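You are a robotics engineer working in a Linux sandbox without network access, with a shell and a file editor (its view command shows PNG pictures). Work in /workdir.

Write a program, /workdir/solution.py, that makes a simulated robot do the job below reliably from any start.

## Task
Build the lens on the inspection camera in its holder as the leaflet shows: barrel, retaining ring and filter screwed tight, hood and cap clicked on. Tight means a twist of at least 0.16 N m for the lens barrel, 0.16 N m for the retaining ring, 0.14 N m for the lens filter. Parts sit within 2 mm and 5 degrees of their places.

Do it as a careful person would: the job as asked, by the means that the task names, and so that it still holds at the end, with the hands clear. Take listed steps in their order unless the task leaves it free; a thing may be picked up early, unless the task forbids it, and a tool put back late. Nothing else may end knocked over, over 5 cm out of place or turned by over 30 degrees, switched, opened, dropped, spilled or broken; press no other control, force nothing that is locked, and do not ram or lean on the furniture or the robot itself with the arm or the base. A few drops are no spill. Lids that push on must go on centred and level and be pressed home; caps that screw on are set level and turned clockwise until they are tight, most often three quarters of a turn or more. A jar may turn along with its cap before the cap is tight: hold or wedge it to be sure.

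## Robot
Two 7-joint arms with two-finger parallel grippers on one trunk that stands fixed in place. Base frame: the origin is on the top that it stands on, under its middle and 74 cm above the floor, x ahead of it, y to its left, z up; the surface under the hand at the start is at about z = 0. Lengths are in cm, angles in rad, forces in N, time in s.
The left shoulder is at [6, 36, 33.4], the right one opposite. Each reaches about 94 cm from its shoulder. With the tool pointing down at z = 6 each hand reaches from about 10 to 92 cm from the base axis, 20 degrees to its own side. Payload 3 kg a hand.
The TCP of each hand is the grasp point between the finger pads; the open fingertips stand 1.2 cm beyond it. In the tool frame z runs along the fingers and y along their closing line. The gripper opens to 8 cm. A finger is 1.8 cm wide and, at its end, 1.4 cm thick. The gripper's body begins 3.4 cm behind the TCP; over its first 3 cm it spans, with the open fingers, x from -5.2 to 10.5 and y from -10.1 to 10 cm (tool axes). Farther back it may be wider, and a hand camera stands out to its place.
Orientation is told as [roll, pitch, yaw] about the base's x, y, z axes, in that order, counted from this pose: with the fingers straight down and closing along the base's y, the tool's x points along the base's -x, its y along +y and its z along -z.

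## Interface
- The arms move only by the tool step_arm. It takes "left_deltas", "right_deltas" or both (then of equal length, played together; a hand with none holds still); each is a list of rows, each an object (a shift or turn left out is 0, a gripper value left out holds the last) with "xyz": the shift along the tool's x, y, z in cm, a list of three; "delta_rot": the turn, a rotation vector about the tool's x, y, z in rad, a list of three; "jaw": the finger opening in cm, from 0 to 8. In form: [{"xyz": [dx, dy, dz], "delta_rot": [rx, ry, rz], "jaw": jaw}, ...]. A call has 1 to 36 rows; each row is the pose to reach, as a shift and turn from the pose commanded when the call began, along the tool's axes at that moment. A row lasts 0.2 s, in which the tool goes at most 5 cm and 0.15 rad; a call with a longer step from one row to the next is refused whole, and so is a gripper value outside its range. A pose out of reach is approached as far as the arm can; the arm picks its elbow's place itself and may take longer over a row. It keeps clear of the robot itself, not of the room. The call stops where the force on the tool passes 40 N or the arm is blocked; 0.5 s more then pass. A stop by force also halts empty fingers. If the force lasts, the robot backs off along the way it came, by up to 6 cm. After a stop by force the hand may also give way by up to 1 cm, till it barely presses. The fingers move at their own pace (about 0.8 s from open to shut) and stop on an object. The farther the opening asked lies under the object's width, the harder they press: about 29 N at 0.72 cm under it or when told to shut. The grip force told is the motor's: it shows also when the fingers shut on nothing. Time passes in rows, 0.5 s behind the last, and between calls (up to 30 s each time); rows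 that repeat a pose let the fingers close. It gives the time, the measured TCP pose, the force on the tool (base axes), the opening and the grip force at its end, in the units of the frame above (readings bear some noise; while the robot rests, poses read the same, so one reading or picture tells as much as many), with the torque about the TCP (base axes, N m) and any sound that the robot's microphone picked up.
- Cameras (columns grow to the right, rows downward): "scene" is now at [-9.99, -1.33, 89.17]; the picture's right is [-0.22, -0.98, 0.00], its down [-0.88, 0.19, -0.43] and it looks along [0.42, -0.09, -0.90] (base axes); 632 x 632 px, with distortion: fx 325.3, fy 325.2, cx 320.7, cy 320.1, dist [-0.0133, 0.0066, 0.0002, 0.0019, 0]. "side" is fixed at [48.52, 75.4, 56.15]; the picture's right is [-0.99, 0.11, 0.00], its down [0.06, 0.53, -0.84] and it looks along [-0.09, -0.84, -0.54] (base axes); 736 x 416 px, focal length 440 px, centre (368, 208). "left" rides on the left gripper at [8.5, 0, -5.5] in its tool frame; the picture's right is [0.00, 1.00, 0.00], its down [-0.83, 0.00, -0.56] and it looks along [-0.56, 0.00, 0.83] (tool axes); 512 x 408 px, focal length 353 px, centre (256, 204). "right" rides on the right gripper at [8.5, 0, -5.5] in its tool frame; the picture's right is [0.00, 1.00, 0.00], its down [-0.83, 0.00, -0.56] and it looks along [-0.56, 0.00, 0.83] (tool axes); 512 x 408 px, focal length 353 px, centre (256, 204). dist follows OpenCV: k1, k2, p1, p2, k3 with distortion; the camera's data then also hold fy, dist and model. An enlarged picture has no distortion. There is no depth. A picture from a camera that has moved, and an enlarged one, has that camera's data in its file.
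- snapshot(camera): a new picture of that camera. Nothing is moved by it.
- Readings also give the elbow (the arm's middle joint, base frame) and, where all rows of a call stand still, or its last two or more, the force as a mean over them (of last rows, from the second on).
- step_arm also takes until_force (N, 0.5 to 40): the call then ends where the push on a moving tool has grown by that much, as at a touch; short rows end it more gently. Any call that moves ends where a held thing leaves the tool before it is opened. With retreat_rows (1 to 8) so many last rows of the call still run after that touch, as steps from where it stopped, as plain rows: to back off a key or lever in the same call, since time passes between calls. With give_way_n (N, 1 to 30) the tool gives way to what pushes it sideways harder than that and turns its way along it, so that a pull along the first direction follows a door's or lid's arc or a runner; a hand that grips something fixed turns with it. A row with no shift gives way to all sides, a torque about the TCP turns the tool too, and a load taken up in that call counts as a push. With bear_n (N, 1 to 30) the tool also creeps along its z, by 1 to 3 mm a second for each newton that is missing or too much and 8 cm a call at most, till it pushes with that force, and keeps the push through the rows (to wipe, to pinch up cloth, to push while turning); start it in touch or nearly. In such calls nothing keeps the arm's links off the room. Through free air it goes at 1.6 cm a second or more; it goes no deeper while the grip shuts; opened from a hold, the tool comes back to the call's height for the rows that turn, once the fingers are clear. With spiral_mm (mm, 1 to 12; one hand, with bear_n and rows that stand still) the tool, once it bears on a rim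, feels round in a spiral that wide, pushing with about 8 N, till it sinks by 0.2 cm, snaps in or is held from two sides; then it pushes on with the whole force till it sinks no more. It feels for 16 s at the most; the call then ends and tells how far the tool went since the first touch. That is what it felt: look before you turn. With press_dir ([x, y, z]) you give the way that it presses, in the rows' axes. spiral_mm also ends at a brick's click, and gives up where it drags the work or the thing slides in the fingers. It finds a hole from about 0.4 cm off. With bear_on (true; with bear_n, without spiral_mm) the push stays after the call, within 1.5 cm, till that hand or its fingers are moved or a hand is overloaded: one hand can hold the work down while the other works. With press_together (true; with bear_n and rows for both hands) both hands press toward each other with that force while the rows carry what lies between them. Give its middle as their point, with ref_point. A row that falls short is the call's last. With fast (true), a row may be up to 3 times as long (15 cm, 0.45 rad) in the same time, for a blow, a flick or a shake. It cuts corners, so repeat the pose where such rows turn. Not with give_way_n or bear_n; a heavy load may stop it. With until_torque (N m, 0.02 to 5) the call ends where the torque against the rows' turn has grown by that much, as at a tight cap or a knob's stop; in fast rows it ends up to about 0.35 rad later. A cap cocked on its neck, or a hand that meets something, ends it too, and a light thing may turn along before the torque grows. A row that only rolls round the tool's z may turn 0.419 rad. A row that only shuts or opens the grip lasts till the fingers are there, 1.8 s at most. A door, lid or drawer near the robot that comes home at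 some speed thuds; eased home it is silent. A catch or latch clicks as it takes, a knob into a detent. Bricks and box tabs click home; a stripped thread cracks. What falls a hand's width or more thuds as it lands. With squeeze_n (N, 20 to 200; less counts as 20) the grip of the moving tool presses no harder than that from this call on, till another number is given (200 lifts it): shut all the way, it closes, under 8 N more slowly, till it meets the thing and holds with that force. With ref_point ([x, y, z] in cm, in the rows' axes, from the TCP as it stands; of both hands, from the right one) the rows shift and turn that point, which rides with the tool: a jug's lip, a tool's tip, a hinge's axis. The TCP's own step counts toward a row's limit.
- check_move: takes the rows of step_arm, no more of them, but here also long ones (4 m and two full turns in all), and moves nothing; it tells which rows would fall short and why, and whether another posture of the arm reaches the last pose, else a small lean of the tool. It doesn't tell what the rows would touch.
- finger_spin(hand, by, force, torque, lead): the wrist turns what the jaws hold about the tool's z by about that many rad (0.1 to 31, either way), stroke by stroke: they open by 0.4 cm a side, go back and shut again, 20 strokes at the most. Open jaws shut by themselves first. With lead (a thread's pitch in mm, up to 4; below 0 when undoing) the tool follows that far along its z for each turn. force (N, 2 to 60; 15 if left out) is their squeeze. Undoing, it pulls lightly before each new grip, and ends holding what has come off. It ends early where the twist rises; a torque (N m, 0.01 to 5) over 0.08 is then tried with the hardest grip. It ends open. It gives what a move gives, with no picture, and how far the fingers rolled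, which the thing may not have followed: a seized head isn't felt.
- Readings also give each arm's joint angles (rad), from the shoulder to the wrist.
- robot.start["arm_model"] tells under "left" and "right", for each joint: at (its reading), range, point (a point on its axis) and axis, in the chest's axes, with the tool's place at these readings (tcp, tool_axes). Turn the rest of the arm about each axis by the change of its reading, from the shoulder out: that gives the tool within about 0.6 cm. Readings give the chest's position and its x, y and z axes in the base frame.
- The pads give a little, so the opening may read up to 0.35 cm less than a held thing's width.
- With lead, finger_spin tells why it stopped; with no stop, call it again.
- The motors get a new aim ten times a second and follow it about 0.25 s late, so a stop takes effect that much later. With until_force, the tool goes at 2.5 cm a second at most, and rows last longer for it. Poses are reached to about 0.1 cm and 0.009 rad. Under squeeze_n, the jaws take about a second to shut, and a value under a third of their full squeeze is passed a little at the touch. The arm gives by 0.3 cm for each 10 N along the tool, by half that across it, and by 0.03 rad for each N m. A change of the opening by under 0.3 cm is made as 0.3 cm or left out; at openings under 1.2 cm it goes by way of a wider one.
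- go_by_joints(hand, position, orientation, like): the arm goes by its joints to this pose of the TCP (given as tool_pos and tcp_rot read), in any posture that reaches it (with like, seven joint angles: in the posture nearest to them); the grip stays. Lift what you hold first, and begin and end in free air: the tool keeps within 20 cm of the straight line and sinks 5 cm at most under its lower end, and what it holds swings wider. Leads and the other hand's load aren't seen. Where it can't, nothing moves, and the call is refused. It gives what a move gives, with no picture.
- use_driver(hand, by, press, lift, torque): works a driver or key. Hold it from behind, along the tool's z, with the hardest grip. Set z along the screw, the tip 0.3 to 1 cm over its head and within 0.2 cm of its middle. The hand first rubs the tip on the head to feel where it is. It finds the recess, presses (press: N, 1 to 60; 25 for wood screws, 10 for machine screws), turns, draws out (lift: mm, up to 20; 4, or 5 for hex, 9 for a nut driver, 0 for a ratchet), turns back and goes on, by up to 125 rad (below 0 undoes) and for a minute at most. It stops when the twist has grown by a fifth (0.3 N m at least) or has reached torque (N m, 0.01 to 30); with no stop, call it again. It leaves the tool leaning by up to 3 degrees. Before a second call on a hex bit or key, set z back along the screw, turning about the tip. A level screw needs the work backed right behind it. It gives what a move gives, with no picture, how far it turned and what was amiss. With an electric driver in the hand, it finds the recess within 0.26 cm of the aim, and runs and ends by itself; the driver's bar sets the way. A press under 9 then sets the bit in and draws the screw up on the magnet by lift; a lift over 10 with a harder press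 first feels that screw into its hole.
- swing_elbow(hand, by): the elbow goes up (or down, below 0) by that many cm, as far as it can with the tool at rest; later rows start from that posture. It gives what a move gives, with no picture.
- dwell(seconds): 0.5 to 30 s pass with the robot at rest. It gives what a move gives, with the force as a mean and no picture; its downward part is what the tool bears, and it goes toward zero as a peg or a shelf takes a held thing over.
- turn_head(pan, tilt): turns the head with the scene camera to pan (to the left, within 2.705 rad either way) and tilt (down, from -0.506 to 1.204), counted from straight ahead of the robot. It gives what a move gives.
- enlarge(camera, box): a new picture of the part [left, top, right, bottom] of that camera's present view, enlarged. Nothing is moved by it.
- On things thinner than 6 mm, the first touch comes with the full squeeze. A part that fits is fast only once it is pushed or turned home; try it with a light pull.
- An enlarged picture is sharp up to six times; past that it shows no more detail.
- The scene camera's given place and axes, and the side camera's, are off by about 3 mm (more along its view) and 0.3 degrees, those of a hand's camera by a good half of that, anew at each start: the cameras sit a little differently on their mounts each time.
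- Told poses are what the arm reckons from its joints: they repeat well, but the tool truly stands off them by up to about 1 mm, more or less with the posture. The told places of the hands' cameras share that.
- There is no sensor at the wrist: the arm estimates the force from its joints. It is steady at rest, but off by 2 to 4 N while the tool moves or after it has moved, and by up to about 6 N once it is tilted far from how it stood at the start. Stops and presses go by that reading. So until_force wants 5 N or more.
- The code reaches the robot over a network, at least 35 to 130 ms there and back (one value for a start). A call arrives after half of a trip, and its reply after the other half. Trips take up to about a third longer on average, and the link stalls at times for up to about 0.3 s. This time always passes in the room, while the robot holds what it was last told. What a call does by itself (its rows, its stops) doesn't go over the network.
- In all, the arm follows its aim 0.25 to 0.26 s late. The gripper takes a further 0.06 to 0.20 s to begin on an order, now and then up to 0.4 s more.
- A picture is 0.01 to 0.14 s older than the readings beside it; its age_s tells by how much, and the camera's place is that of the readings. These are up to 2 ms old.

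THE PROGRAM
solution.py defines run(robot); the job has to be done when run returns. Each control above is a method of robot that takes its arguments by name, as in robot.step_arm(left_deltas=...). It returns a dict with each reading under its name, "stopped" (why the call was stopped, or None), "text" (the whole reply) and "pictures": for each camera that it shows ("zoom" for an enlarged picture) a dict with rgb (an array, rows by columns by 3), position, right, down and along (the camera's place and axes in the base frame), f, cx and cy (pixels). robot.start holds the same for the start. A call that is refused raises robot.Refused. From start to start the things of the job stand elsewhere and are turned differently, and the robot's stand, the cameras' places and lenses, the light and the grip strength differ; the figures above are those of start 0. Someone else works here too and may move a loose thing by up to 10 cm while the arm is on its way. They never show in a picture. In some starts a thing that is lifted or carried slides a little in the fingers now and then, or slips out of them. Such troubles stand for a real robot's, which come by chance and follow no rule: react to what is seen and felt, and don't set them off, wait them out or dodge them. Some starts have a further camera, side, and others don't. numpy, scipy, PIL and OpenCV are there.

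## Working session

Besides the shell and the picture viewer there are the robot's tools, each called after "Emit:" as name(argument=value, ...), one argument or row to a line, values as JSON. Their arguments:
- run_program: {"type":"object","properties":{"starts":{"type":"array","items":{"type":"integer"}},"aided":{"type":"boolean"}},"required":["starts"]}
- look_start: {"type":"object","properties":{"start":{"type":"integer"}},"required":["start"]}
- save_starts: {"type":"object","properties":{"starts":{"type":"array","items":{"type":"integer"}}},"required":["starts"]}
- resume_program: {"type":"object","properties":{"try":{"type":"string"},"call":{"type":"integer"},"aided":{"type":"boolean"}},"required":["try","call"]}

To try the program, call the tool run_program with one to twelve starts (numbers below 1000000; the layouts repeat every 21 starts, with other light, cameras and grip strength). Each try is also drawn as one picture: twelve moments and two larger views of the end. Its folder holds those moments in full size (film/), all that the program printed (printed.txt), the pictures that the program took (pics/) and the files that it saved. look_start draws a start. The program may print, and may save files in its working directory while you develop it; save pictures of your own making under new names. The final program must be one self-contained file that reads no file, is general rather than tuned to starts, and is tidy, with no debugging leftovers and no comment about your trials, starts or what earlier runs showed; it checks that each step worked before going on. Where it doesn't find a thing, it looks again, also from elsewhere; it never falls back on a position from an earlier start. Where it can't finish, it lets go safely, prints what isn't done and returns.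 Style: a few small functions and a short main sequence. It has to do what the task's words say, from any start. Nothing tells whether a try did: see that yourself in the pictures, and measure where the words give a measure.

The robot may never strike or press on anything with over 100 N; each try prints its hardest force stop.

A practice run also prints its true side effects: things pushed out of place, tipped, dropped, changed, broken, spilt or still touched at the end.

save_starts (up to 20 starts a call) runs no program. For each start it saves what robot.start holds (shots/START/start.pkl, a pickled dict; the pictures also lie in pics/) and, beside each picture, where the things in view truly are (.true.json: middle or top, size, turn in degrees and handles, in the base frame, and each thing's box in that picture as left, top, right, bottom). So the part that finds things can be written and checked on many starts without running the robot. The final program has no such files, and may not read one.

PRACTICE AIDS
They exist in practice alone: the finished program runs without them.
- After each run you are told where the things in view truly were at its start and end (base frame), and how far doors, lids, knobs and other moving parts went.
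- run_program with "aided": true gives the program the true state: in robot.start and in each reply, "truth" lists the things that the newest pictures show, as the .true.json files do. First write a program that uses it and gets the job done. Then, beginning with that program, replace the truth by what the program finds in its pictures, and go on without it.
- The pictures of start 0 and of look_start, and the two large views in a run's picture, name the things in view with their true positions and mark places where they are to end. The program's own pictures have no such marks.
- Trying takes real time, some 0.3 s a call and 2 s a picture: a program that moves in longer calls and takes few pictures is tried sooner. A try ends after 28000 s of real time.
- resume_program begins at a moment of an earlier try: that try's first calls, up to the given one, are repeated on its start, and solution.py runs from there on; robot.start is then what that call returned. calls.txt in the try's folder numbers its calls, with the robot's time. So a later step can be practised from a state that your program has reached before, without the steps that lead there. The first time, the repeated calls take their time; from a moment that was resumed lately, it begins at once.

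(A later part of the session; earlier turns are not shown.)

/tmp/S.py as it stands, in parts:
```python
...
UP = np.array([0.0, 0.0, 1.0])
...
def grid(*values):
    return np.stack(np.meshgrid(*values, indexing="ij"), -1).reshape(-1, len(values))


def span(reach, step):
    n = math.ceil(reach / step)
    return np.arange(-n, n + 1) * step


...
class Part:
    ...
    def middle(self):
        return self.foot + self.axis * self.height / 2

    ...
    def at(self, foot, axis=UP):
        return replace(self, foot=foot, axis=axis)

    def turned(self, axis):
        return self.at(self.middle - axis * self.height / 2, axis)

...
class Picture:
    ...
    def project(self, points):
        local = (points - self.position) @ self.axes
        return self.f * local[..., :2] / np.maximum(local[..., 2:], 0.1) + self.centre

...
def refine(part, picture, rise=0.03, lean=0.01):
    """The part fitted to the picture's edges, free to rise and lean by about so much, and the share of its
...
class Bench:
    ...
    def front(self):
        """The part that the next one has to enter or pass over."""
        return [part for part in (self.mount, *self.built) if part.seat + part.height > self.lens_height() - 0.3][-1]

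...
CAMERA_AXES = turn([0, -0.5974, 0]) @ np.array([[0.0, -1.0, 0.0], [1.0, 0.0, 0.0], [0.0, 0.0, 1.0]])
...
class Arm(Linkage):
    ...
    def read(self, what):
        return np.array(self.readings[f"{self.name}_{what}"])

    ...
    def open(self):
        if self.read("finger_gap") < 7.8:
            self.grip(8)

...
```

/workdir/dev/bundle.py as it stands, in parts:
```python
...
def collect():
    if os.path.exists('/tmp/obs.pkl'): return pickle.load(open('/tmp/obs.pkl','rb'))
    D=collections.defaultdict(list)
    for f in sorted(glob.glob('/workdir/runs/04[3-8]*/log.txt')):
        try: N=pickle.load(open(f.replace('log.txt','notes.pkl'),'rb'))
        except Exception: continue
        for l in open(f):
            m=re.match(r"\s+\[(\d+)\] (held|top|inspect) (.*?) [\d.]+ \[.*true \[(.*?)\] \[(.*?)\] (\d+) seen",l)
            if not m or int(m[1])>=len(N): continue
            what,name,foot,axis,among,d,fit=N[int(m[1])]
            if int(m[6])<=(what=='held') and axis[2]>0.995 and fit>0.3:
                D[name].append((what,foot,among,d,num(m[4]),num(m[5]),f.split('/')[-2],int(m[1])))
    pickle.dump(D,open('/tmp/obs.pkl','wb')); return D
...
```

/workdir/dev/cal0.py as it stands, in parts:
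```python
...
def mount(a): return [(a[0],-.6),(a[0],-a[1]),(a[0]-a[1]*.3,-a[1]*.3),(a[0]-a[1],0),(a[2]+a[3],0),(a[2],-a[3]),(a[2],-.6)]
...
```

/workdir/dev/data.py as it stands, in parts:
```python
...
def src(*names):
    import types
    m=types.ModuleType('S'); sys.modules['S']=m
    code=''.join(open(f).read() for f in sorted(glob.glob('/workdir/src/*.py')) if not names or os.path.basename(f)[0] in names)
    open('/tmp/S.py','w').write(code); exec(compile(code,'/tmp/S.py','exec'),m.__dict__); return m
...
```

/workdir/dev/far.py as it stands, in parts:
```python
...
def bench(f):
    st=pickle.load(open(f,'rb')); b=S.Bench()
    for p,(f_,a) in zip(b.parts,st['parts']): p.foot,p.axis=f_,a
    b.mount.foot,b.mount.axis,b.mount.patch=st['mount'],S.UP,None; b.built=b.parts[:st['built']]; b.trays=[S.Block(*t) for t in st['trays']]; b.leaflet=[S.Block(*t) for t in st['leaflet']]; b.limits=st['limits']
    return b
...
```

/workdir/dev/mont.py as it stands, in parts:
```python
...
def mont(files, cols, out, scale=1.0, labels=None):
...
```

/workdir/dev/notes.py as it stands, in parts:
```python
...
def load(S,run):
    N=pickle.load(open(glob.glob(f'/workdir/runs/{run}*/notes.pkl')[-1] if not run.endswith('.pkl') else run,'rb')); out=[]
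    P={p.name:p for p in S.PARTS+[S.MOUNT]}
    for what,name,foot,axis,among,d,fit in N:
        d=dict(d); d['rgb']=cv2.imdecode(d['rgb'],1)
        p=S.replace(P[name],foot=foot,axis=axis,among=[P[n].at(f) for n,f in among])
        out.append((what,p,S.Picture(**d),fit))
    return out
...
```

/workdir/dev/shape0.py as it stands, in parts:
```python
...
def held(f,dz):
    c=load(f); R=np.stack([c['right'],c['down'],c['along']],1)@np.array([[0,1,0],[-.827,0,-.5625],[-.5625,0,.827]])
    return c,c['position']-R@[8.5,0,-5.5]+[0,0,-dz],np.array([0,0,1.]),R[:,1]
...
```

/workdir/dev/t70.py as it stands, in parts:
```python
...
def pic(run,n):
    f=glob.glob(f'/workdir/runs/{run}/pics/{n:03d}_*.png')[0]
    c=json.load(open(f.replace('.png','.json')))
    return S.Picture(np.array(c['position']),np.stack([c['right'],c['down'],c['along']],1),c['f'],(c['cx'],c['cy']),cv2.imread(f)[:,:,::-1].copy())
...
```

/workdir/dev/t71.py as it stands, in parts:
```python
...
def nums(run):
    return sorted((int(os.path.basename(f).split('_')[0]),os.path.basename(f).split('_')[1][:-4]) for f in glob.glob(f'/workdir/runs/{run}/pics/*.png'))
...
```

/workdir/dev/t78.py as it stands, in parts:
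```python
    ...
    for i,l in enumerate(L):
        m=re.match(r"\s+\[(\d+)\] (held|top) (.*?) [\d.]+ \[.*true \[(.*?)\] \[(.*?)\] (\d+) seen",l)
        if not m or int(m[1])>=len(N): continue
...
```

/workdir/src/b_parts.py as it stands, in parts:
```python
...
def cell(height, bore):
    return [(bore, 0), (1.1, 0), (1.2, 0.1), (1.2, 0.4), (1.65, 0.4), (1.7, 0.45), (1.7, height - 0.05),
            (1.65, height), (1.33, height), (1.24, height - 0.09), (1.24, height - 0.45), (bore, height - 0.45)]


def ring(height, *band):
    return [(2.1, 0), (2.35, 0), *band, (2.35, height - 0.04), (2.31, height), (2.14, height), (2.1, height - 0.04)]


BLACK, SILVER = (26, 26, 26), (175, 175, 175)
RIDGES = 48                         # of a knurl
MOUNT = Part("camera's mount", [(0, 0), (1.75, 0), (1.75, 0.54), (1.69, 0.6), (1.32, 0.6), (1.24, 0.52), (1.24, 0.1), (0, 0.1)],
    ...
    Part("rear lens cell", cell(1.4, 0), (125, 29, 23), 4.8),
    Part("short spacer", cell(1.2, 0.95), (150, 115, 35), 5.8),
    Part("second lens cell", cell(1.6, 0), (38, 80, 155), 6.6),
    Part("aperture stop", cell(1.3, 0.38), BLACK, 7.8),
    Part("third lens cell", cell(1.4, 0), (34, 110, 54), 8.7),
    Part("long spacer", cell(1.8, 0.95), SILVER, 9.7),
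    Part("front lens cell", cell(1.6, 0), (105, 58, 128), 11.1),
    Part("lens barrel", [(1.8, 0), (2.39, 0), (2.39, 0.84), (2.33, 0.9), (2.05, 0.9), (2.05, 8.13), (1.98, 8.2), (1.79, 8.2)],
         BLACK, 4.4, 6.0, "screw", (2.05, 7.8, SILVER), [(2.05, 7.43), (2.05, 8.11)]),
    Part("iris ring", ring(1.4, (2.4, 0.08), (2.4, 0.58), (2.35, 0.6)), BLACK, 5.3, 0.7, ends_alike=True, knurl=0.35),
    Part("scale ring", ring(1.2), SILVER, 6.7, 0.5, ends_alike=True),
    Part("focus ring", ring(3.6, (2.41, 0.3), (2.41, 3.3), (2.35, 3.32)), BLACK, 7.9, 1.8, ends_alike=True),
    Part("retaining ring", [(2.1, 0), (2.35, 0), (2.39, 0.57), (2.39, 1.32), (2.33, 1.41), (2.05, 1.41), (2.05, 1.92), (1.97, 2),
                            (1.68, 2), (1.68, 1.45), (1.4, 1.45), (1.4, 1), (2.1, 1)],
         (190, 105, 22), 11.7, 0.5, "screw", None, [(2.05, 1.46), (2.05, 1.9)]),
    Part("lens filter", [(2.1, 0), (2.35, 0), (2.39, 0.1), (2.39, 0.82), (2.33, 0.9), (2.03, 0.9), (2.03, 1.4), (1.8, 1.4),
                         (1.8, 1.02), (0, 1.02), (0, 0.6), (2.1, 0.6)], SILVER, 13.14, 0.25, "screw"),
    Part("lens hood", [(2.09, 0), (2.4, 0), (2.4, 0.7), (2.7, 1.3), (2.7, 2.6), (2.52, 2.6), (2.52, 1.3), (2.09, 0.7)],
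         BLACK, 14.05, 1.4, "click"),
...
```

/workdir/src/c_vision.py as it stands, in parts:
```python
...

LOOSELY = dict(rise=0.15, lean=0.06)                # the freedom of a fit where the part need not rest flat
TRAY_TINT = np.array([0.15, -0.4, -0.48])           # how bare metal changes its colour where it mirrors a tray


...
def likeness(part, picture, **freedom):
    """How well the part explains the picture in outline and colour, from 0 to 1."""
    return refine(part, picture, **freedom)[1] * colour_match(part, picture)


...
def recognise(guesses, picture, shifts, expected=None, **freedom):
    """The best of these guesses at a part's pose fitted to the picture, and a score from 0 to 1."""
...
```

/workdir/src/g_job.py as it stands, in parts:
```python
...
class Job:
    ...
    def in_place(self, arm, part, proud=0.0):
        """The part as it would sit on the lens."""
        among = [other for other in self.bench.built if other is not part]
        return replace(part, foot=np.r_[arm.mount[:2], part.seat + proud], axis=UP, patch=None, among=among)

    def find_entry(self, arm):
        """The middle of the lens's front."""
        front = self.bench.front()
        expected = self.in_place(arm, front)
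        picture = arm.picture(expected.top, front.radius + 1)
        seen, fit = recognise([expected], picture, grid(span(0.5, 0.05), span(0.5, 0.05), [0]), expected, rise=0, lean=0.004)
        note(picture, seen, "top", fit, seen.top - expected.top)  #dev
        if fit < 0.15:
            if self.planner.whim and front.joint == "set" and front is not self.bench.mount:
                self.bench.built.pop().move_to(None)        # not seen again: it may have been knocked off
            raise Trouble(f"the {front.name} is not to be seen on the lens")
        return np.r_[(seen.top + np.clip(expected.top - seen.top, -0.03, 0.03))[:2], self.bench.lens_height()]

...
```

```bash
cd /workdir/dev; time python3 t78.py; cd /workdir; python3 - <<'E'
import re
s=open('src/b_parts.py').read()
s=s.replace('''    return [(2.1, 0), (2.35, 0), *band, (2.35, height - 0.04), (2.31, height), (2.14, height), (2.1, height - 0.04)]''',
'''    return [*FOOT, *band, (2.36, height - 0.02), (2.32, height), (2.19, height), (2.09, height - 0.1)]''')
s=s.replace('''BLACK, SILVER = (26, 26, 26), (175, 175, 175)
''','''FOOT = (2.09, 0.1), (2.19, 0), (2.36, 0)            # of what goes over the barrel
BLACK, SILVER = (26, 26, 26), (175, 175, 175)
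''')
s=s.replace('cell(1.2, 0.95)','cell(1.2, 0.9)').replace('cell(1.8, 0.95)','cell(1.8, 0.9)').replace('cell(1.3, 0.38)','cell(1.3, 0.41)')
s=s.replace('''[(1.8, 0), (2.39, 0), (2.39, 0.84), (2.33, 0.9), (2.05, 0.9), (2.05, 8.13), (1.98, 8.2), (1.79, 8.2)],
         BLACK, 4.4, 6.0, "screw", (2.05, 7.8, SILVER), [(2.05, 7.43), (2.05, 8.11)]),''','''[(1.8, 0), (2.38, 0), (2.38, 0.84), (2.33, 0.9), (2.05, 0.9), (2.05, 8.1), (1.96, 8.2), (1.79, 8.2)],
         BLACK, 4.4, 6.0, "screw", (2.05, 7.8, SILVER), [(2.05, 7.43), (2.05, 8.09)]),''')
s=s.replace('ring(1.4, (2.4, 0.08), (2.4, 0.58), (2.35, 0.6))','ring(1.4, (2.4, 0.1), (2.4, 0.57), (2.36, 0.6))')
s=s.replace('ring(3.6, (2.41, 0.3), (2.41, 3.3), (2.35, 3.32))','ring(3.6, (2.42, 0.35), (2.42, 3.26), (2.36, 3.32))')
s=s.replace('''[(2.1, 0), (2.35, 0), (2.39, 0.57), (2.39, 1.32), (2.33, 1.41), (2.05, 1.41), (2.05, 1.92), (1.97, 2),
                            (1.68, 2), (1.68, 1.45), (1.4, 1.45), (1.4, 1), (2.1, 1)],
         (190, 105, 22), 11.7, 0.5, "screw", None, [(2.05, 1.46), (2.05, 1.9)]),''','''[*FOOT, (2.39, 0.58), (2.38, 1.35), (2.32, 1.4), (2.05, 1.4), (2.05, 1.87), (1.95, 2), (1.74, 2),
                            (1.74, 1.4), (1.4, 1.4), (1.4, 1.07), (1.47, 1), (2.09, 1)],
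         (190, 105, 22), 11.7, 0.5, "screw", None, [(2.05, 1.46), (2.05, 1.85)]),''')
s=s.replace('''[(2.1, 0), (2.35, 0), (2.39, 0.1), (2.39, 0.82), (2.33, 0.9), (2.03, 0.9), (2.03, 1.4), (1.8, 1.4),
                         (1.8, 1.02), (0, 1.02), (0, 0.6), (2.1, 0.6)], SILVER''','''[(2.1, 0), (2.35, 0), (2.39, 0.14), (2.39, 0.86), (2.33, 0.9), (2.04, 0.9), (2.04, 1.34), (1.98, 1.4),
                         (1.79, 1.4), (1.79, 1.02), (0, 1.02), (0, 0.6), (2.1, 0.6)], SILVER''')
s=s.replace('''[(2.09, 0), (2.4, 0), (2.4, 0.7), (2.7, 1.3), (2.7, 2.6), (2.52, 2.6), (2.52, 1.3), (2.09, 0.7)],''',
'''[*FOOT[:2], (2.4, 0), (2.4, 0.7), (2.69, 1.3), (2.69, 2.6), (2.53, 2.6), (2.47, 2.53), (2.47, 1.3),
                       (2.09, 0.7)],''')
open('src/b_parts.py','w').write(s)
E
diff old/src_v11/b_parts.py src/b_parts.py; cd dev; time python3 t78.py
```

```text
short spacer       20 miss x,y, dz, lean, held x,y: mean [ 0.008 -0.009  0.036 -0.001  0.03   0.01 ] sd [0.044 0.037 0.034 0.005 0.069 0.048]
second lens cell   20 miss x,y, dz, lean, held x,y: mean [ 0.019 -0.013  0.021 -0.001  0.035  0.001] sd [0.04  0.049 0.034 0.006 0.057 0.053]
aperture stop      20 miss x,y, dz, lean, held x,y: mean [-0.03  -0.006  0.025  0.01   0.012  0.   ] sd [0.04  0.039 0.049 0.007 0.058 0.055]
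third lens cell    20 miss x,y, dz, lean, held x,y: mean [ 0.017 -0.008  0.035  0.004  0.043  0.002] sd [0.057 0.037 0.048 0.01  0.067 0.055]
long spacer        20 miss x,y, dz, lean, held x,y: mean [ 0.02  -0.021  0.044  0.004  0.061  0.012] sd [0.045 0.032 0.032 0.006 0.057 0.061]
front lens cell    20 miss x,y, dz, lean, held x,y: mean [-0.023  0.005  0.024 -0.003  0.011  0.011] sd [0.042 0.037 0.047 0.004 0.064 0.035]
iris ring          15 miss x,y, dz, lean, held x,y: mean [-0.019  0.005  0.035  0.03  -0.014  0.002] sd [0.037 0.032 0.025 0.009 0.061 0.046]
scale ring         15 miss x,y, dz, lean, held x,y: mean [0.002 0.006 0.054 0.024 0.027 0.011] sd [0.051 0.037 0.041 0.004 0.067 0.043]
focus ring         15 miss x,y, dz, lean, held x,y: mean [-0.014  0.022  0.052  0.015  0.003  0.019] sd [0.04  0.038 0.025 0.006 0.053 0.048]
retaining ring     15 miss x,y, dz, lean, held x,y: mean [-0.058  0.003 -0.029  0.032 -0.046  0.012] sd [0.034 0.043 0.039 0.013 0.041 0.049]
lens filter        15 miss x,y, dz, lean, held x,y: mean [-0.094 -0.016 -0.03  -0.012 -0.091 -0.012] sd [0.038 0.031 0.035 0.008 0.061 0.04 ]
lens hood          13 miss x,y, dz, lean, held x,y: mean [-0.041  0.007  0.007  0.009 -0.039 -0.001] sd [0.034 0.045 0.05  0.008 0.056 0.037]
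dust cap           13 miss x,y, dz, lean, held x,y: mean [-0.044 -0.022 -0.027  0.001 -0.044 -0.025] sd [0.026 0.034 0.044 0.005 0.069 0.062]
85c85
<     return [(2.1, 0), (2.35, 0), *band, (2.35, height - 0.04), (2.31, height), (2.14, height), (2.1, height - 0.04)]
---
>     return [*FOOT, *band, (2.36, height - 0.02), (2.32, height), (2.19, height), (2.09, height - 0.1)]
87a88
> FOOT = (2.09, 0.1), (2.19, 0), (2.36, 0)            # of what goes over the barrel
94c95
<     Part("short spacer", cell(1.2, 0.95), (150, 115, 35), 5.8),
---
>     Part("short spacer", cell(1.2, 0.9), (150, 115, 35), 5.8),
96c97
<     Part("aperture stop", cell(1.3, 0.38), BLACK, 7.8),
---
>     Part("aperture stop", cell(1.3, 0.41), BLACK, 7.8),
98c99
<     Part("long spacer", cell(1.8, 0.95), SILVER, 9.7),
---
>     Part("long spacer", cell(1.8, 0.9), SILVER, 9.7),
100,102c101,103
<     Part("lens barrel", [(1.8, 0), (2.39, 0), (2.39, 0.84), (2.33, 0.9), (2.05, 0.9), (2.05, 8.13), (1.98, 8.2), (1.79, 8.2)],
<          BLACK, 4.4, 6.0, "screw", (2.05, 7.8, SILVER), [(2.05, 7.43), (2.05, 8.11)]),
<     Part("iris ring", ring(1.4, (2.4, 0.08), (2.4, 0.58), (2.35, 0.6)), BLACK, 5.3, 0.7, ends_alike=True, knurl=0.35),
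---
>     Part("lens barrel", [(1.8, 0), (2.38, 0), (2.38, 0.84), (2.33, 0.9), (2.05, 0.9), (2.05, 8.1), (1.96, 8.2), (1.79, 8.2)],
>          BLACK, 4.4, 6.0, "screw", (2.05, 7.8, SILVER), [(2.05, 7.43), (2.05, 8.09)]),
>     Part("iris ring", ring(1.4, (2.4, 0.1), (2.4, 0.57), (2.36, 0.6)), BLACK, 5.3, 0.7, ends_alike=True, knurl=0.35),
104,110c105,112
<     Part("focus ring", ring(3.6, (2.41, 0.3), (2.41, 3.3), (2.35, 3.32)), BLACK, 7.9, 1.8, ends_alike=True),
<     Part("retaining ring", [(2.1, 0), (2.35, 0), (2.39, 0.57), (2.39, 1.32), (2.33, 1.41), (2.05, 1.41), (2.05, 1.92), (1.97, 2),
<                             (1.68, 2), (1.68, 1.45), (1.4, 1.45), (1.4, 1), (2.1, 1)],
<          (190, 105, 22), 11.7, 0.5, "screw", None, [(2.05, 1.46), (2.05, 1.9)]),
<     Part("lens filter", [(2.1, 0), (2.35, 0), (2.39, 0.1), (2.39, 0.82), (2.33, 0.9), (2.03, 0.9), (2.03, 1.4), (1.8, 1.4),
<                          (1.8, 1.02), (0, 1.02), (0, 0.6), (2.1, 0.6)], SILVER, 13.14, 0.25, "screw"),
<     Part("lens hood", [(2.09, 0), (2.4, 0), (2.4, 0.7), (2.7, 1.3), (2.7, 2.6), (2.52, 2.6), (2.52, 1.3), (2.09, 0.7)],
---
>     Part("focus ring", ring(3.6, (2.42, 0.35), (2.42, 3.26), (2.36, 3.32)), BLACK, 7.9, 1.8, ends_alike=True),
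>     Part("retaining ring", [*FOOT, (2.39, 0.58), (2.38, 1.35), (2.32, 1.4), (2.05, 1.4), (2.05, 1.87), (1.95, 2), (1.74, 2),
>                             (1.74, 1.4), (1.4, 1.4), (1.4, 1.07), (1.47, 1), (2.09, 1)],
>          (190, 105, 22), 11.7, 0.5, "screw", None, [(2.05, 1.46), (2.05, 1.85)]),
>     Part("lens filter", [(2.1, 0), (2.35, 0), (2.39, 0.14), (2.39, 0.86), (2.33, 0.9), (2.04, 0.9), (2.04, 1.34), (1.98, 1.4),
>                          (1.79, 1.4), (1.79, 1.02), (0, 1.02), (0, 0.6), (2.1, 0.6)], SILVER, 13.14, 0.25, "screw"),
>     Part("lens hood", [*FOOT[:2], (2.4, 0), (2.4, 0.7), (2.69, 1.3), (2.69, 2.6), (2.53, 2.6), (2.47, 2.53), (2.47, 1.3),
>                        (2.09, 0.7)],
short spacer       20 miss x,y, dz, lean, held x,y: mean [ 0.011 -0.009  0.047 -0.001  0.033  0.01 ] sd [0.043 0.036 0.033 0.005 0.068 0.048]
second lens cell   20 miss x,y, dz, lean, held x,y: mean [ 0.019 -0.013  0.021 -0.001  0.035  0.001] sd [0.04  0.049 0.034 0.006 0.057 0.053]
aperture stop      20 miss x,y, dz, lean, held x,y: mean [-0.036 -0.006  0.023  0.01   0.006 -0.   ] sd [0.041 0.04  0.048 0.007 0.058 0.055]
third lens cell    20 miss x,y, dz, lean, held x,y: mean [ 0.017 -0.008  0.035  0.004  0.043  0.002] sd [0.057 0.037 0.048 0.01  0.067 0.055]
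long spacer        20 miss x,y, dz, lean, held x,y: mean [ 0.022 -0.021  0.045  0.004  0.064  0.012] sd [0.045 0.032 0.032 0.006 0.057 0.061]
front lens cell    20 miss x,y, dz, lean, held x,y: mean [-0.023  0.005  0.024 -0.003  0.011  0.011] sd [0.042 0.037 0.047 0.004 0.064 0.035]
iris ring          15 miss x,y, dz, lean, held x,y: mean [-0.029  0.006  0.018  0.03  -0.023  0.003] sd [0.038 0.032 0.023 0.009 0.056 0.044]
scale ring         15 miss x,y, dz, lean, held x,y: mean [-0.03   0.006  0.03   0.024 -0.005  0.011] sd [0.045 0.037 0.037 0.004 0.061 0.043]
focus ring         15 miss x,y, dz, lean, held x,y: mean [-0.047  0.023  0.035  0.015 -0.03   0.019] sd [0.04  0.038 0.024 0.006 0.053 0.047]
retaining ring     15 miss x,y, dz, lean, held x,y: mean [-0.02   0.001  0.004  0.032 -0.008  0.011] sd [0.038 0.043 0.042 0.013 0.049 0.049]
lens filter        15 miss x,y, dz, lean, held x,y: mean [-0.052 -0.016  0.013 -0.012 -0.049 -0.012] sd [0.039 0.029 0.036 0.008 0.065 0.038]
lens hood          13 miss x,y, dz, lean, held x,y: mean [-0.03   0.007  0.02   0.009 -0.028 -0.001] sd [0.034 0.045 0.051 0.008 0.057 0.036]
dust cap           13 miss x,y, dz, lean, held x,y: mean [-0.044 -0.022 -0.027  0.001 -0.044 -0.025] sd [0.026 0.034 0.044 0.005 0.069 0.062]
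real	0m5.191s
user	0m5.059s
sys	0m0.216s

real	0m4.811s
user	0m4.852s
sys	0m0.160s
```

```bash
cd /workdir/dev; cat data.py | head -40; cat > t80.py <<'E'
from data import *
import re,collections,cv2
S=src()
num=lambda s:np.array([float(v) for v in s.replace(',',' ').split()])
C=collections.defaultdict(list)
for f in sorted(glob.glob('/workdir/runs/04[3-8]*/log.txt')):
    try: N=pickle.load(open(f.replace('log.txt','notes.pkl'),'rb'))
    except Exception: continue
    L=open(f).read().split('\n'); held=None
    for i,l in enumerate(L):
        m=re.match(r"\s+\[(\d+)\] (held|top) (.*?) [\d.]+ \[.*true \[(.*?)\] \[(.*?)\] (\d+) seen",l)
        if not m or int(m[1])>=len(N): continue
        what,name,foot,axis,among,d,fit=N[int(m[1])]
        part=[p for p in S.PARTS if p.name==name][0]; R=d['axes']@S.CAMERA_AXES.T
        if what=='held' and not part.tall:
            d=dict(d); d['rgb']=cv2.imdecode(d['rgb'],1); p=S.Picture(**d)
            if int(m[6])<=1 and axis[2]>0.99: held=(name,p,foot,axis,R,num(m[4]),int(m[1]))
        elif what=='top' and held and held[-1]==int(m[1])-1:
            C[held[0]].append((*held[1:6],R.T@np.r_[(foot+axis*part.height/2)[:2]-num(m[4]),0]))
def test(name,profile):
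    part=S.replace([p for p in S.PARTS if p.name==name][0],profile=profile); v=[]
    for p,foot,axis,R,true,top in C[name]:
        q,f=S.refine(part.at(foot,axis).turned(-R[:,2]),p,lean=0)
        v.append((*(R.T@np.r_[q.middle[:2]-true,0]-top)[:2],f))
    v=np.array(v); print(name,v.mean(0).round(3),v.std(0).round(3))
for r,rr,ri,zg in ((2.39,2.04,1.79,1.02),(2.4,2.04,1.79,1.02),(2.4,2.05,1.79,1.02),(2.4,2.05,1.8,1.02),(2.41,2.05,1.78,1.02),(2.39,2.04,1.76,1.02),(2.39,2.04,1.79,0.95),(2.39,2.04,1.79,1.1)):
    print(r,rr,ri,zg,end=' ')
    test('lens filter',[(2.1,0),(2.35,0),(r,.14),(r,.86),(2.33,.9),(rr,.9),(rr,1.34),(1.98,1.4),(ri,1.4),(ri,zg),(0,zg),(0,.6),(2.1,.6)])
E
python3 t80.py
```

```text
import sys,pickle,glob,os,time
sys.path.insert(0,'/workdir/dev'); from mont import mont
import numpy as np
np.set_printoptions(precision=3,suppress=True,linewidth=170)
def src(*names):
    import types
    m=types.ModuleType('S'); sys.modules['S']=m
    code=''.join(open(f).read() for f in sorted(glob.glob('/workdir/src/*.py')) if not names or os.path.basename(f)[0] in names)
    open('/tmp/S.py','w').write(code); exec(compile(code,'/tmp/S.py','exec'),m.__dict__); return m
def surveys(S,pat='*'):
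    for f in sorted(glob.glob(f'/workdir/runs/{pat}/D.pkl')):
        D=pickle.load(open(f,'rb'))
        if len(D)!=4: continue
        yield f.split('/')[-2],D[0],[S.Picture(*[w[k] for k in('position','axes','f','centre','rgb')]) for _,w in D[1]]
def dots(pic,P,im=None,col=(0,255,0),k=1):
    import cv2
    if im is None: im=cv2.resize((255*(pic.rgb[:,:,::-1]/255.)**.7).astype('u1'),None,fx=k,fy=k,interpolation=cv2.INTER_CUBIC)
    for u,v in pic.project(np.array(P))*k:
        if 0<=u<im.shape[1] and 0<=v<im.shape[0]: im[int(v),max(0,int(u)-1):int(u)+1]=col
    return im
2.39 2.04 1.79 1.02 lens filter [-0.052 -0.016  0.669] [0.039 0.029 0.055]
2.4 2.04 1.79 1.02 lens filter [-0.054 -0.016  0.686] [0.038 0.03  0.054]
2.4 2.05 1.79 1.02 lens filter [-0.062 -0.016  0.67 ] [0.036 0.03  0.033]
2.4 2.05 1.8 1.02 lens filter [-0.069 -0.016  0.666] [0.037 0.03  0.047]
2.41 2.05 1.78 1.02 lens filter [-0.063 -0.017  0.649] [0.033 0.029 0.029]
2.39 2.04 1.76 1.02 lens filter [-0.044 -0.016  0.559] [0.037 0.03  0.056]
2.39 2.04 1.79 0.95 lens filter [-0.052 -0.016  0.669] [0.039 0.029 0.055]
2.39 2.04 1.79 1.1 lens filter [-0.052 -0.016  0.669] [0.039 0.029 0.055]
```

```bash
cd /workdir; python3 - <<'E'
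s=open('src/b_parts.py').read()
s=s.replace('(2.39, 0.14), (2.39, 0.86)','(2.4, 0.14), (2.4, 0.86)')
open('src/b_parts.py','w').write(s)
s=open('src/g_job.py').read()
s=s.replace('''        among = [other for other in self.bench.built if other is not part]
        return replace(part, foot=np.r_[arm.mount[:2], part.seat + proud], axis=UP, patch=None, among=among)
''','''        among = [other.at(np.r_[arm.mount[:2], other.seat]) for other in self.bench.built if other is not part]
        return replace(part, foot=np.r_[arm.mount[:2], part.seat + proud], axis=UP, patch=None, among=among)
''')
s=s.replace('''        seen, fit = recognise([expected], picture, grid(span(0.5, 0.05), span(0.5, 0.05), [0]), expected, rise=0, lean=0.004)
''','''        seen, fit = recognise([expected], picture, grid(span(0.5, 0.05), span(0.5, 0.05), [0]), expected, **LEVEL)
        if front.joint != "set" and fit < 1.2 * likeness(expected, picture, **LEVEL):       # it is fastened on the axis
            seen, _ = refine(expected, picture, **LEVEL)
''')
open('src/g_job.py','w').write(s)
s=open('src/c_vision.py').read()
s=s.replace('''LOOSELY = dict(rise=0.15, lean=0.06)                # the freedom of a fit where the part need not rest flat
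''','''LOOSELY = dict(rise=0.15, lean=0.06)                # the freedom of a fit where the part need not rest flat
LEVEL = dict(rise=0, lean=0.004)                    # and where it is built in
''')
open('src/c_vision.py','w').write(s)
E
cat dev/fake.py; cat dev/off.py; ls runs/049_start1007; tail -20 runs/049_start1007/printed.txt; tail -60 runs/049_start1007/calls.txt | cut -c1-160
```

```text
from data import *
from scipy.spatial.transform import Rotation
class Fake:
    """kinematic stand-in"""
    def __init__(s,n,S=None):
        s.start=pickle.load(open(f'/workdir/shots/{n}/start.pkl','rb')); s.S=S; s.R=dict(s.start); s.t=0
        if S: s.arms={k:S.Arm(s,k,s.R) for k in('left','right')}
    def set(s,name,p,R,j):
        s.R[name+'_tool_pos']=np.array(p); s.R[name+'_tcp_rot']=Rotation.from_matrix(R@s.S.tool_axes(0).T).as_euler('xyz'); s.R[name+'_joint angles']=np.array(j)
    def reply(s): return {**{k:v for k,v in s.R.items() if k.startswith(('left_','right_'))},'stopped':None,'text':''}
    def step_arm(s,**k):
        for name in('left','right'):
            if name+'_deltas' in k:
                a=s.arms[name]; p,R=a.pose(); j=a.read('joint angles')[None]
                for r in k[name+'_deltas']:
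                    if 'jaw' in r: s.R[name+'_finger_gap']=r['jaw']
                    q=(p+R@r['xyz'],R@s.S.turn(r['delta_rot'])); j=a.solve(*q,j); s.t+=0.2
                    if np.isnan(j[0,0]): break
                    s.set(name,*q,j[0])
        s.t+=.5; s.n+=1
        return s.reply()
    n=0
    class Refused(Exception): pass
    def check_move(s,**k): return {'text':''}
    def go_by_joints(s,hand,position,orientation,like):
        s.t+=1+abs(np.array(like)-s.R[hand+'_joint angles']).max()*1.25; s.n+=1
        s.R[hand+'_joint angles']=np.array(like); s.R[hand+'_tool_pos']=np.array(position); s.R[hand+'_tcp_rot']=np.array(orientation); return s.reply()
# whole job offline: kinematics + planning only
from lay import *
S=src(); S.note=lambda *a:None
import itertools
def patch(job,r,L):
    S.log=lambda *a:L.append(a)
    J=S.Job
    J.inspect=lambda s,arm,part,pose:pose
    J.examine=lambda s,arm:None
    J.find_entry=lambda s,arm:np.r_[arm.mount[:2],s.bench.lens_height()]
    J.look_at_seat=lambda s,arm,part:(part,True)
    S.Arm.holds=lambda s,fully=False:True
    def spin(s,**k):
        return {'fingers rolled':13,'stopped':'torque asked'}
    S.Arm.spin=spin
    oc=S.Job.__dict__.get('_click') or S.Job.click; S.Job._click=oc
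    def click(s,arm,part): arm.snapped=True; return oc(s,arm,part)
    S.Job.click=click
    def locate(s): raise RuntimeError('locate')
    J.locate=locate
def play(n,r,job):
    L=[]; r.n=0; r.t=0; patch(job,r,L); t0=time.time(); msg=''
    try:
        while job.bench.loose(): job.persist(job.build_next)
        job.persist(job.park)
    except (S.Trouble,RuntimeError) as e: msg=f'FAIL {e} {job.bench.loose()[0].name if job.bench.loose() else ""}'
    takes=[a for a in L if a[0]=='take']
    print(n,msg or 'ok','calls',r.n,'sim',round(r.t),'cpu',round(time.time()-t0),'mount',job.bench.mount.foot[:2],'extra takes',[(a[1],round(float(a[10]),1)) for i,a in enumerate(takes) if any(b[1]==a[1] for b in takes[i+1:])],set(str(a[2]) for a in L if a[0]=='TROUBLE'),flush=True)
    return L
if __name__=='__main__':
    S.log=lambda *a:None
    for n,r,job in layouts(S,[int(v) for v in sys.argv[1:]]):
        L=play(n,r,job)
        if os.environ.get('V'):
            for a in L:
                if not a[0].startswith('  '): print('   ',*a)
calls.txt
film
film.png
pics
printed.txt
solution.py
Stopped, as the lens filter is out of reach. Not built in: lens filter, lens hood, dust cap.
1669 2893.5 s go_by_joints
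1670 2893.6 s snapshot
1671 2893.7 s check_move
1672 2896.0 s go_by_joints
1673 2896.1 s snapshot
1674 2896.2 s enlarge
1675 2901.3 s enlarge
1676 2906.2 s check_move
1677 2908.5 s go_by_joints
1678 2908.6 s check_move
1679 2910.4 s go_by_joints
1680 2910.4 s snapshot
1681 2910.6 s enlarge
1682 2914.0 s check_move
1683 2915.2 s go_by_joints
1684 2915.2 s snapshot
1685 2915.4 s enlarge
1686 2918.5 s enlarge
1687 2922.0 s check_move
1688 2923.2 s go_by_joints
1689 2923.3 s snapshot
1690 2923.4 s enlarge
1691 2926.7 s enlarge
1692 2930.1 s enlarge
1693 2933.3 s check_move
1694 2935.0 s go_by_joints
1695 2935.1 s snapshot
1696 2935.2 s enlarge
1697 2938.6 s enlarge
1698 2942.6 s enlarge
1699 2947.1 s check_move
1700 2948.3 s go_by_joints
1701 2948.4 s snapshot
1702 2948.5 s enlarge
1703 2951.9 s check_move
1704 2953.2 s go_by_joints
1705 2953.3 s snapshot
1706 2953.4 s enlarge
1707 2956.8 s check_move
1708 2958.7 s go_by_joints
1709 2960.4 s go_by_joints
1710 2960.6 s snapshot
1711 2960.7 s enlarge
1712 2965.4 s check_move
1713 2967.8 s go_by_joints
1714 2967.8 s snapshot
1715 2967.9 s check_move
1716 2970.3 s go_by_joints
1717 2972.5 s go_by_joints
1718 2972.5 s snapshot
1719 2972.7 s check_move
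1720 2974.8 s go_by_joints
1721 2976.3 s go_by_joints
1722 2976.3 s snapshot
1723 2976.5 s check_move
1724 2978.8 s go_by_joints
1725 2978.8 s snapshot
1726 2978.9 s enlarge
1727 2983.6 s check_move
1728 2986.0 s go_by_joints
```

View /workdir/runs/049_start1007/film.png

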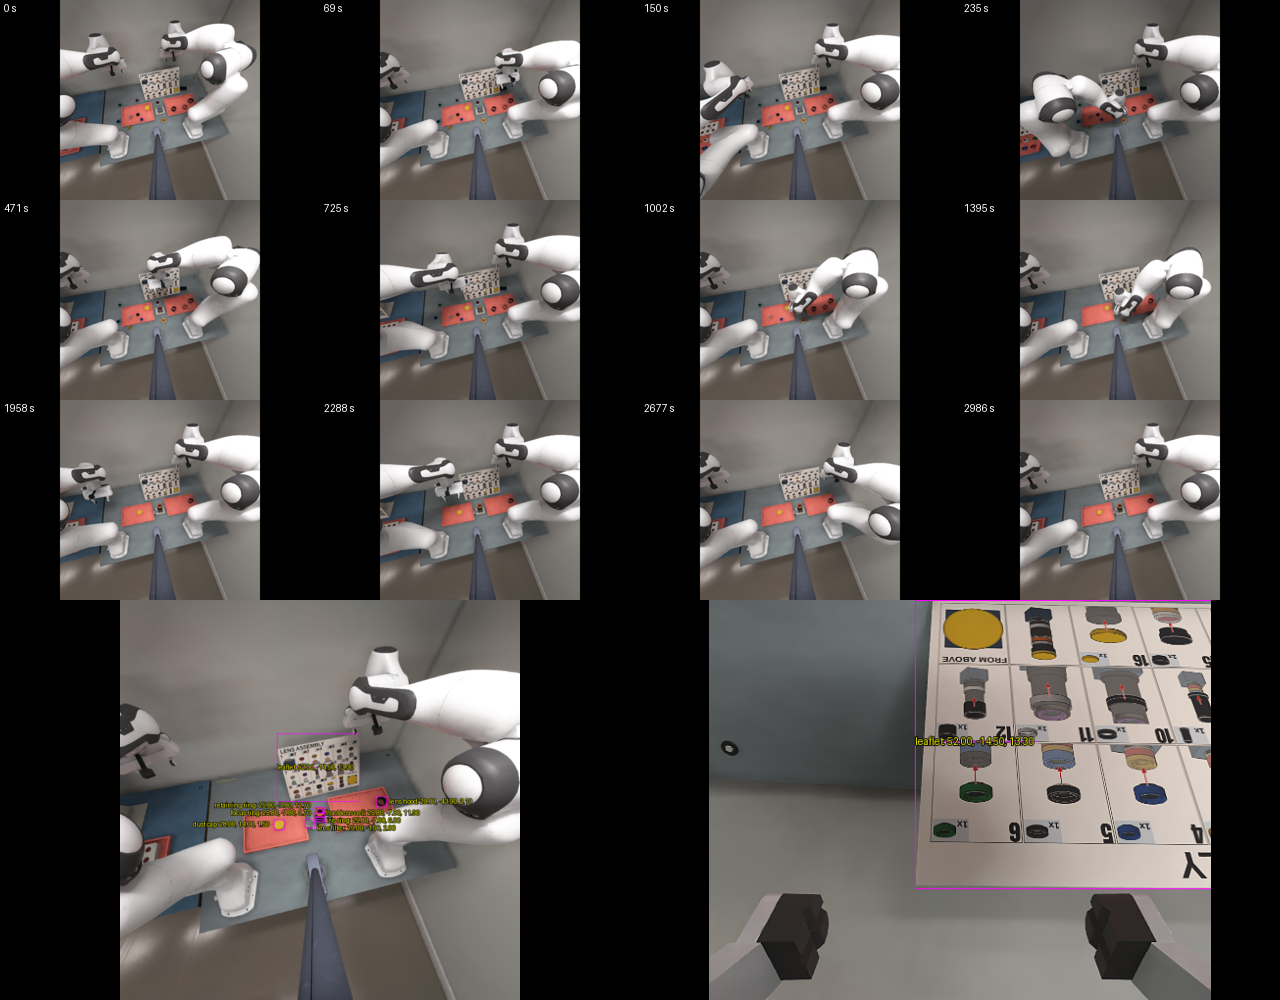

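```bash
cd /workdir; ls runs/049_start1007/film; ls runs/049_start1007/pics | tail -120 | grep png | tr '\n' ' '; ls shots/0 shots/0/pics; python3 -c "
import json;d=json.load(open('/workdir/shots/20/pics/000_scene.true.json'))
for t in (d if isinstance(d,list) else d.get('things',d)): print(t)"
```

```text
00_0s.png
01_69s.png
02_150s.png
03_235s.png
04_471s.png
05_725s.png
06_1002s.png
07_1395s.png
08_1958s.png
09_2288s.png
10_2677s.png
11_2986s.png
605_right.png 608_right.png 619_zoom.png 621_zoom.png 635_zoom.png 636_zoom.png 642_zoom.png 654_zoom.png 656_zoom.png 665_zoom.png 666_zoom.png 672_zoom.png 682_zoom.png 684_zoom.png 694_zoom.png 695_zoom.png 701_zoom.png 711_zoom.png 714_zoom.png 726_zoom.png 727_zoom.png 734_zoom.png 746_zoom.png 748_zoom.png 758_zoom.png 759_zoom.png 765_zoom.png 777_zoom.png 779_zoom.png 783_zoom.png 792_zoom.png 804_zoom.png 806_zoom.png 818_zoom.png 819_zoom.png 825_zoom.png 844_zoom.png 846_zoom.png 850_zoom.png 864_zoom.png 875_zoom.png 877_zoom.png 887_zoom.png 888_zoom.png 894_zoom.png 904_zoom.png 906_zoom.png 917_zoom.png 918_zoom.png 923_zoom.png 934_zoom.png 936_zoom.png 947_zoom.png 948_zoom.png 956_zoom.png 970_zoom.png 972_zoom.png 987_zoom.png 988_zoom.png 993_zoom.png shots/0:
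pics
start.pkl

shots/0/pics:
000_left.json
000_left.png
000_left.true.json
000_right.json
000_right.png
000_right.true.json
000_scene.json
000_scene.png
000_scene.true.json
000_side.json
000_side.png
000_side.true.json
{'name': 'rear lens cell', 'centre': [43.6, 15.5, 0.7], 'size': [3.4, 3.4, 1.4], 'yaw': 80.0, 'tilt': 0, 'foot_top_z': [0.0, 1.4], 'box': [260, 295, 268, 303]}
{'name': 'short spacer', 'centre': [14.6, 26.0, 0.6], 'size': [3.4, 3.4, 1.2], 'yaw': 35.0, 'tilt': 0, 'foot_top_z': [0.0, 1.2], 'box': [233, 367, 244, 377]}
{'name': 'second lens cell', 'centre': [23.0, 36.4, 0.8], 'size': [3.4, 3.4, 1.6], 'yaw': -112.0, 'tilt': 0, 'foot_top_z': [0.0, 1.6], 'box': [204, 349, 215, 358]}
{'name': 'aperture stop', 'centre': [25.8, 16.1, 1.5], 'size': [3.4, 3.4, 1.3], 'yaw': 67.0, 'tilt': 0, 'foot_top_z': [0.8, 2.1], 'box': [259, 334, 269, 343]}
{'name': 'third lens cell', 'centre': [41.8, 34.9, 0.7], 'size': [3.4, 3.4, 1.4], 'yaw': 69.0, 'tilt': 0, 'foot_top_z': [0.0, 1.4], 'box': [212, 304, 221, 313]}
{'name': 'long spacer', 'centre': [24.8, 23.7, 1.7], 'size': [3.4, 3.4, 1.8], 'yaw': -115.0, 'tilt': 0, 'foot_top_z': [0.8, 2.6], 'box': [239, 338, 248, 348]}
{'name': 'front lens cell', 'centre': [19.6, 12.7, 1.6], 'size': [3.4, 3.4, 1.6], 'yaw': -14.0, 'tilt': 0, 'foot_top_z': [0.8, 2.4], 'box': [269, 348, 279, 358]}
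{'name': 'iris ring', 'centre': [23.4, -35.2, 1.5], 'size': [4.7, 4.7, 1.4], 'yaw': 113.0, 'tilt': 0, 'foot_top_z': [0.8, 2.2], 'box': [392, 320, 405, 333]}
{'name': 'scale ring', 'centre': [29.4, -58.6, 0.6], 'size': [4.7, 4.7, 1.2], 'yaw': 21.0, 'tilt': 0, 'foot_top_z': [0.0, 1.2], 'box': [443, 300, 457, 312]}
{'name': 'focus ring', 'centre': [23.4, -22.3, 2.6], 'size': [4.7, 4.7, 3.6], 'yaw': 2.0, 'tilt': 0, 'foot_top_z': [0.8, 4.4], 'box': [359, 323, 373, 337]}
{'name': 'lens barrel', 'centre': [47.2, -42.2, 2.2], 'size': [4.7, 4.7, 8.2], 'yaw': -97.0, 'tilt': 93, 'foot_top_z': [-0.3, 4.8], 'box': [388, 267, 410, 278]}
{'name': 'retaining ring', 'centre': [14.3, -9.0, 1.0], 'size': [4.7, 4.7, 2.0], 'yaw': 179.0, 'tilt': 0, 'foot_top_z': [0.0, 2.0], 'box': [328, 353, 341, 366]}
{'name': 'lens filter', 'centre': [35.5, -7.0, 0.7], 'size': [4.7, 4.7, 1.4], 'yaw': -68.0, 'tilt': 0, 'foot_top_z': [0.0, 1.4], 'box': [315, 304, 327, 315]}
{'name': 'lens hood', 'centre': [29.0, -43.9, 2.1], 'size': [5.4, 5.4, 2.6], 'yaw': -109.0, 'tilt': 0, 'foot_top_z': [0.8, 3.4], 'box': [409, 303, 424, 317]}
{'name': 'dust cap', 'centre': [31.2, 5.4, 1.5], 'size': [5.3, 5.3, 1.3], 'yaw': -90.0, 'tilt': 0, 'foot_top_z': [0.8, 2.1], 'box': [284, 315, 298, 328]}
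{'name': 'leaflet', 'centre': [52.0, -14.5, 13.3], 'size': [42.0, 19.3, 26.5], 'yaw': -87.0, 'tilt': 0, 'foot_top_z': [0.0, 26.5], 'box': [272, 208, 391, 301]}
```

```bash
cd /workdir/dev; cat > t81.py <<'E'
from t71 import *
run='049_start1007'; ims=[];labs=[]
for n,k in nums(run):
    if n>1030 and k=='zoom':
        p=pic(run,n); u=p.project(np.array([25,-1.9,2.0]))
        if 120<u[0]<p.rgb.shape[1]-120 and 80<u[1]<p.rgb.shape[0]-80 and len(ims)<6 and not any(np.linalg.norm(p.position-q)<8 for q in [l[1] for l in labs]):
            ims.append((255*(p.rgb[:,:,::-1]/255.)**.7).astype('u1')); labs.append((n,p.position))
mont(ims,3,'/tmp/m.png',0.9,[f'{n} {p.round()}' for n,p in labs])
E
python3 t81.py
```

```text
(no output)
```

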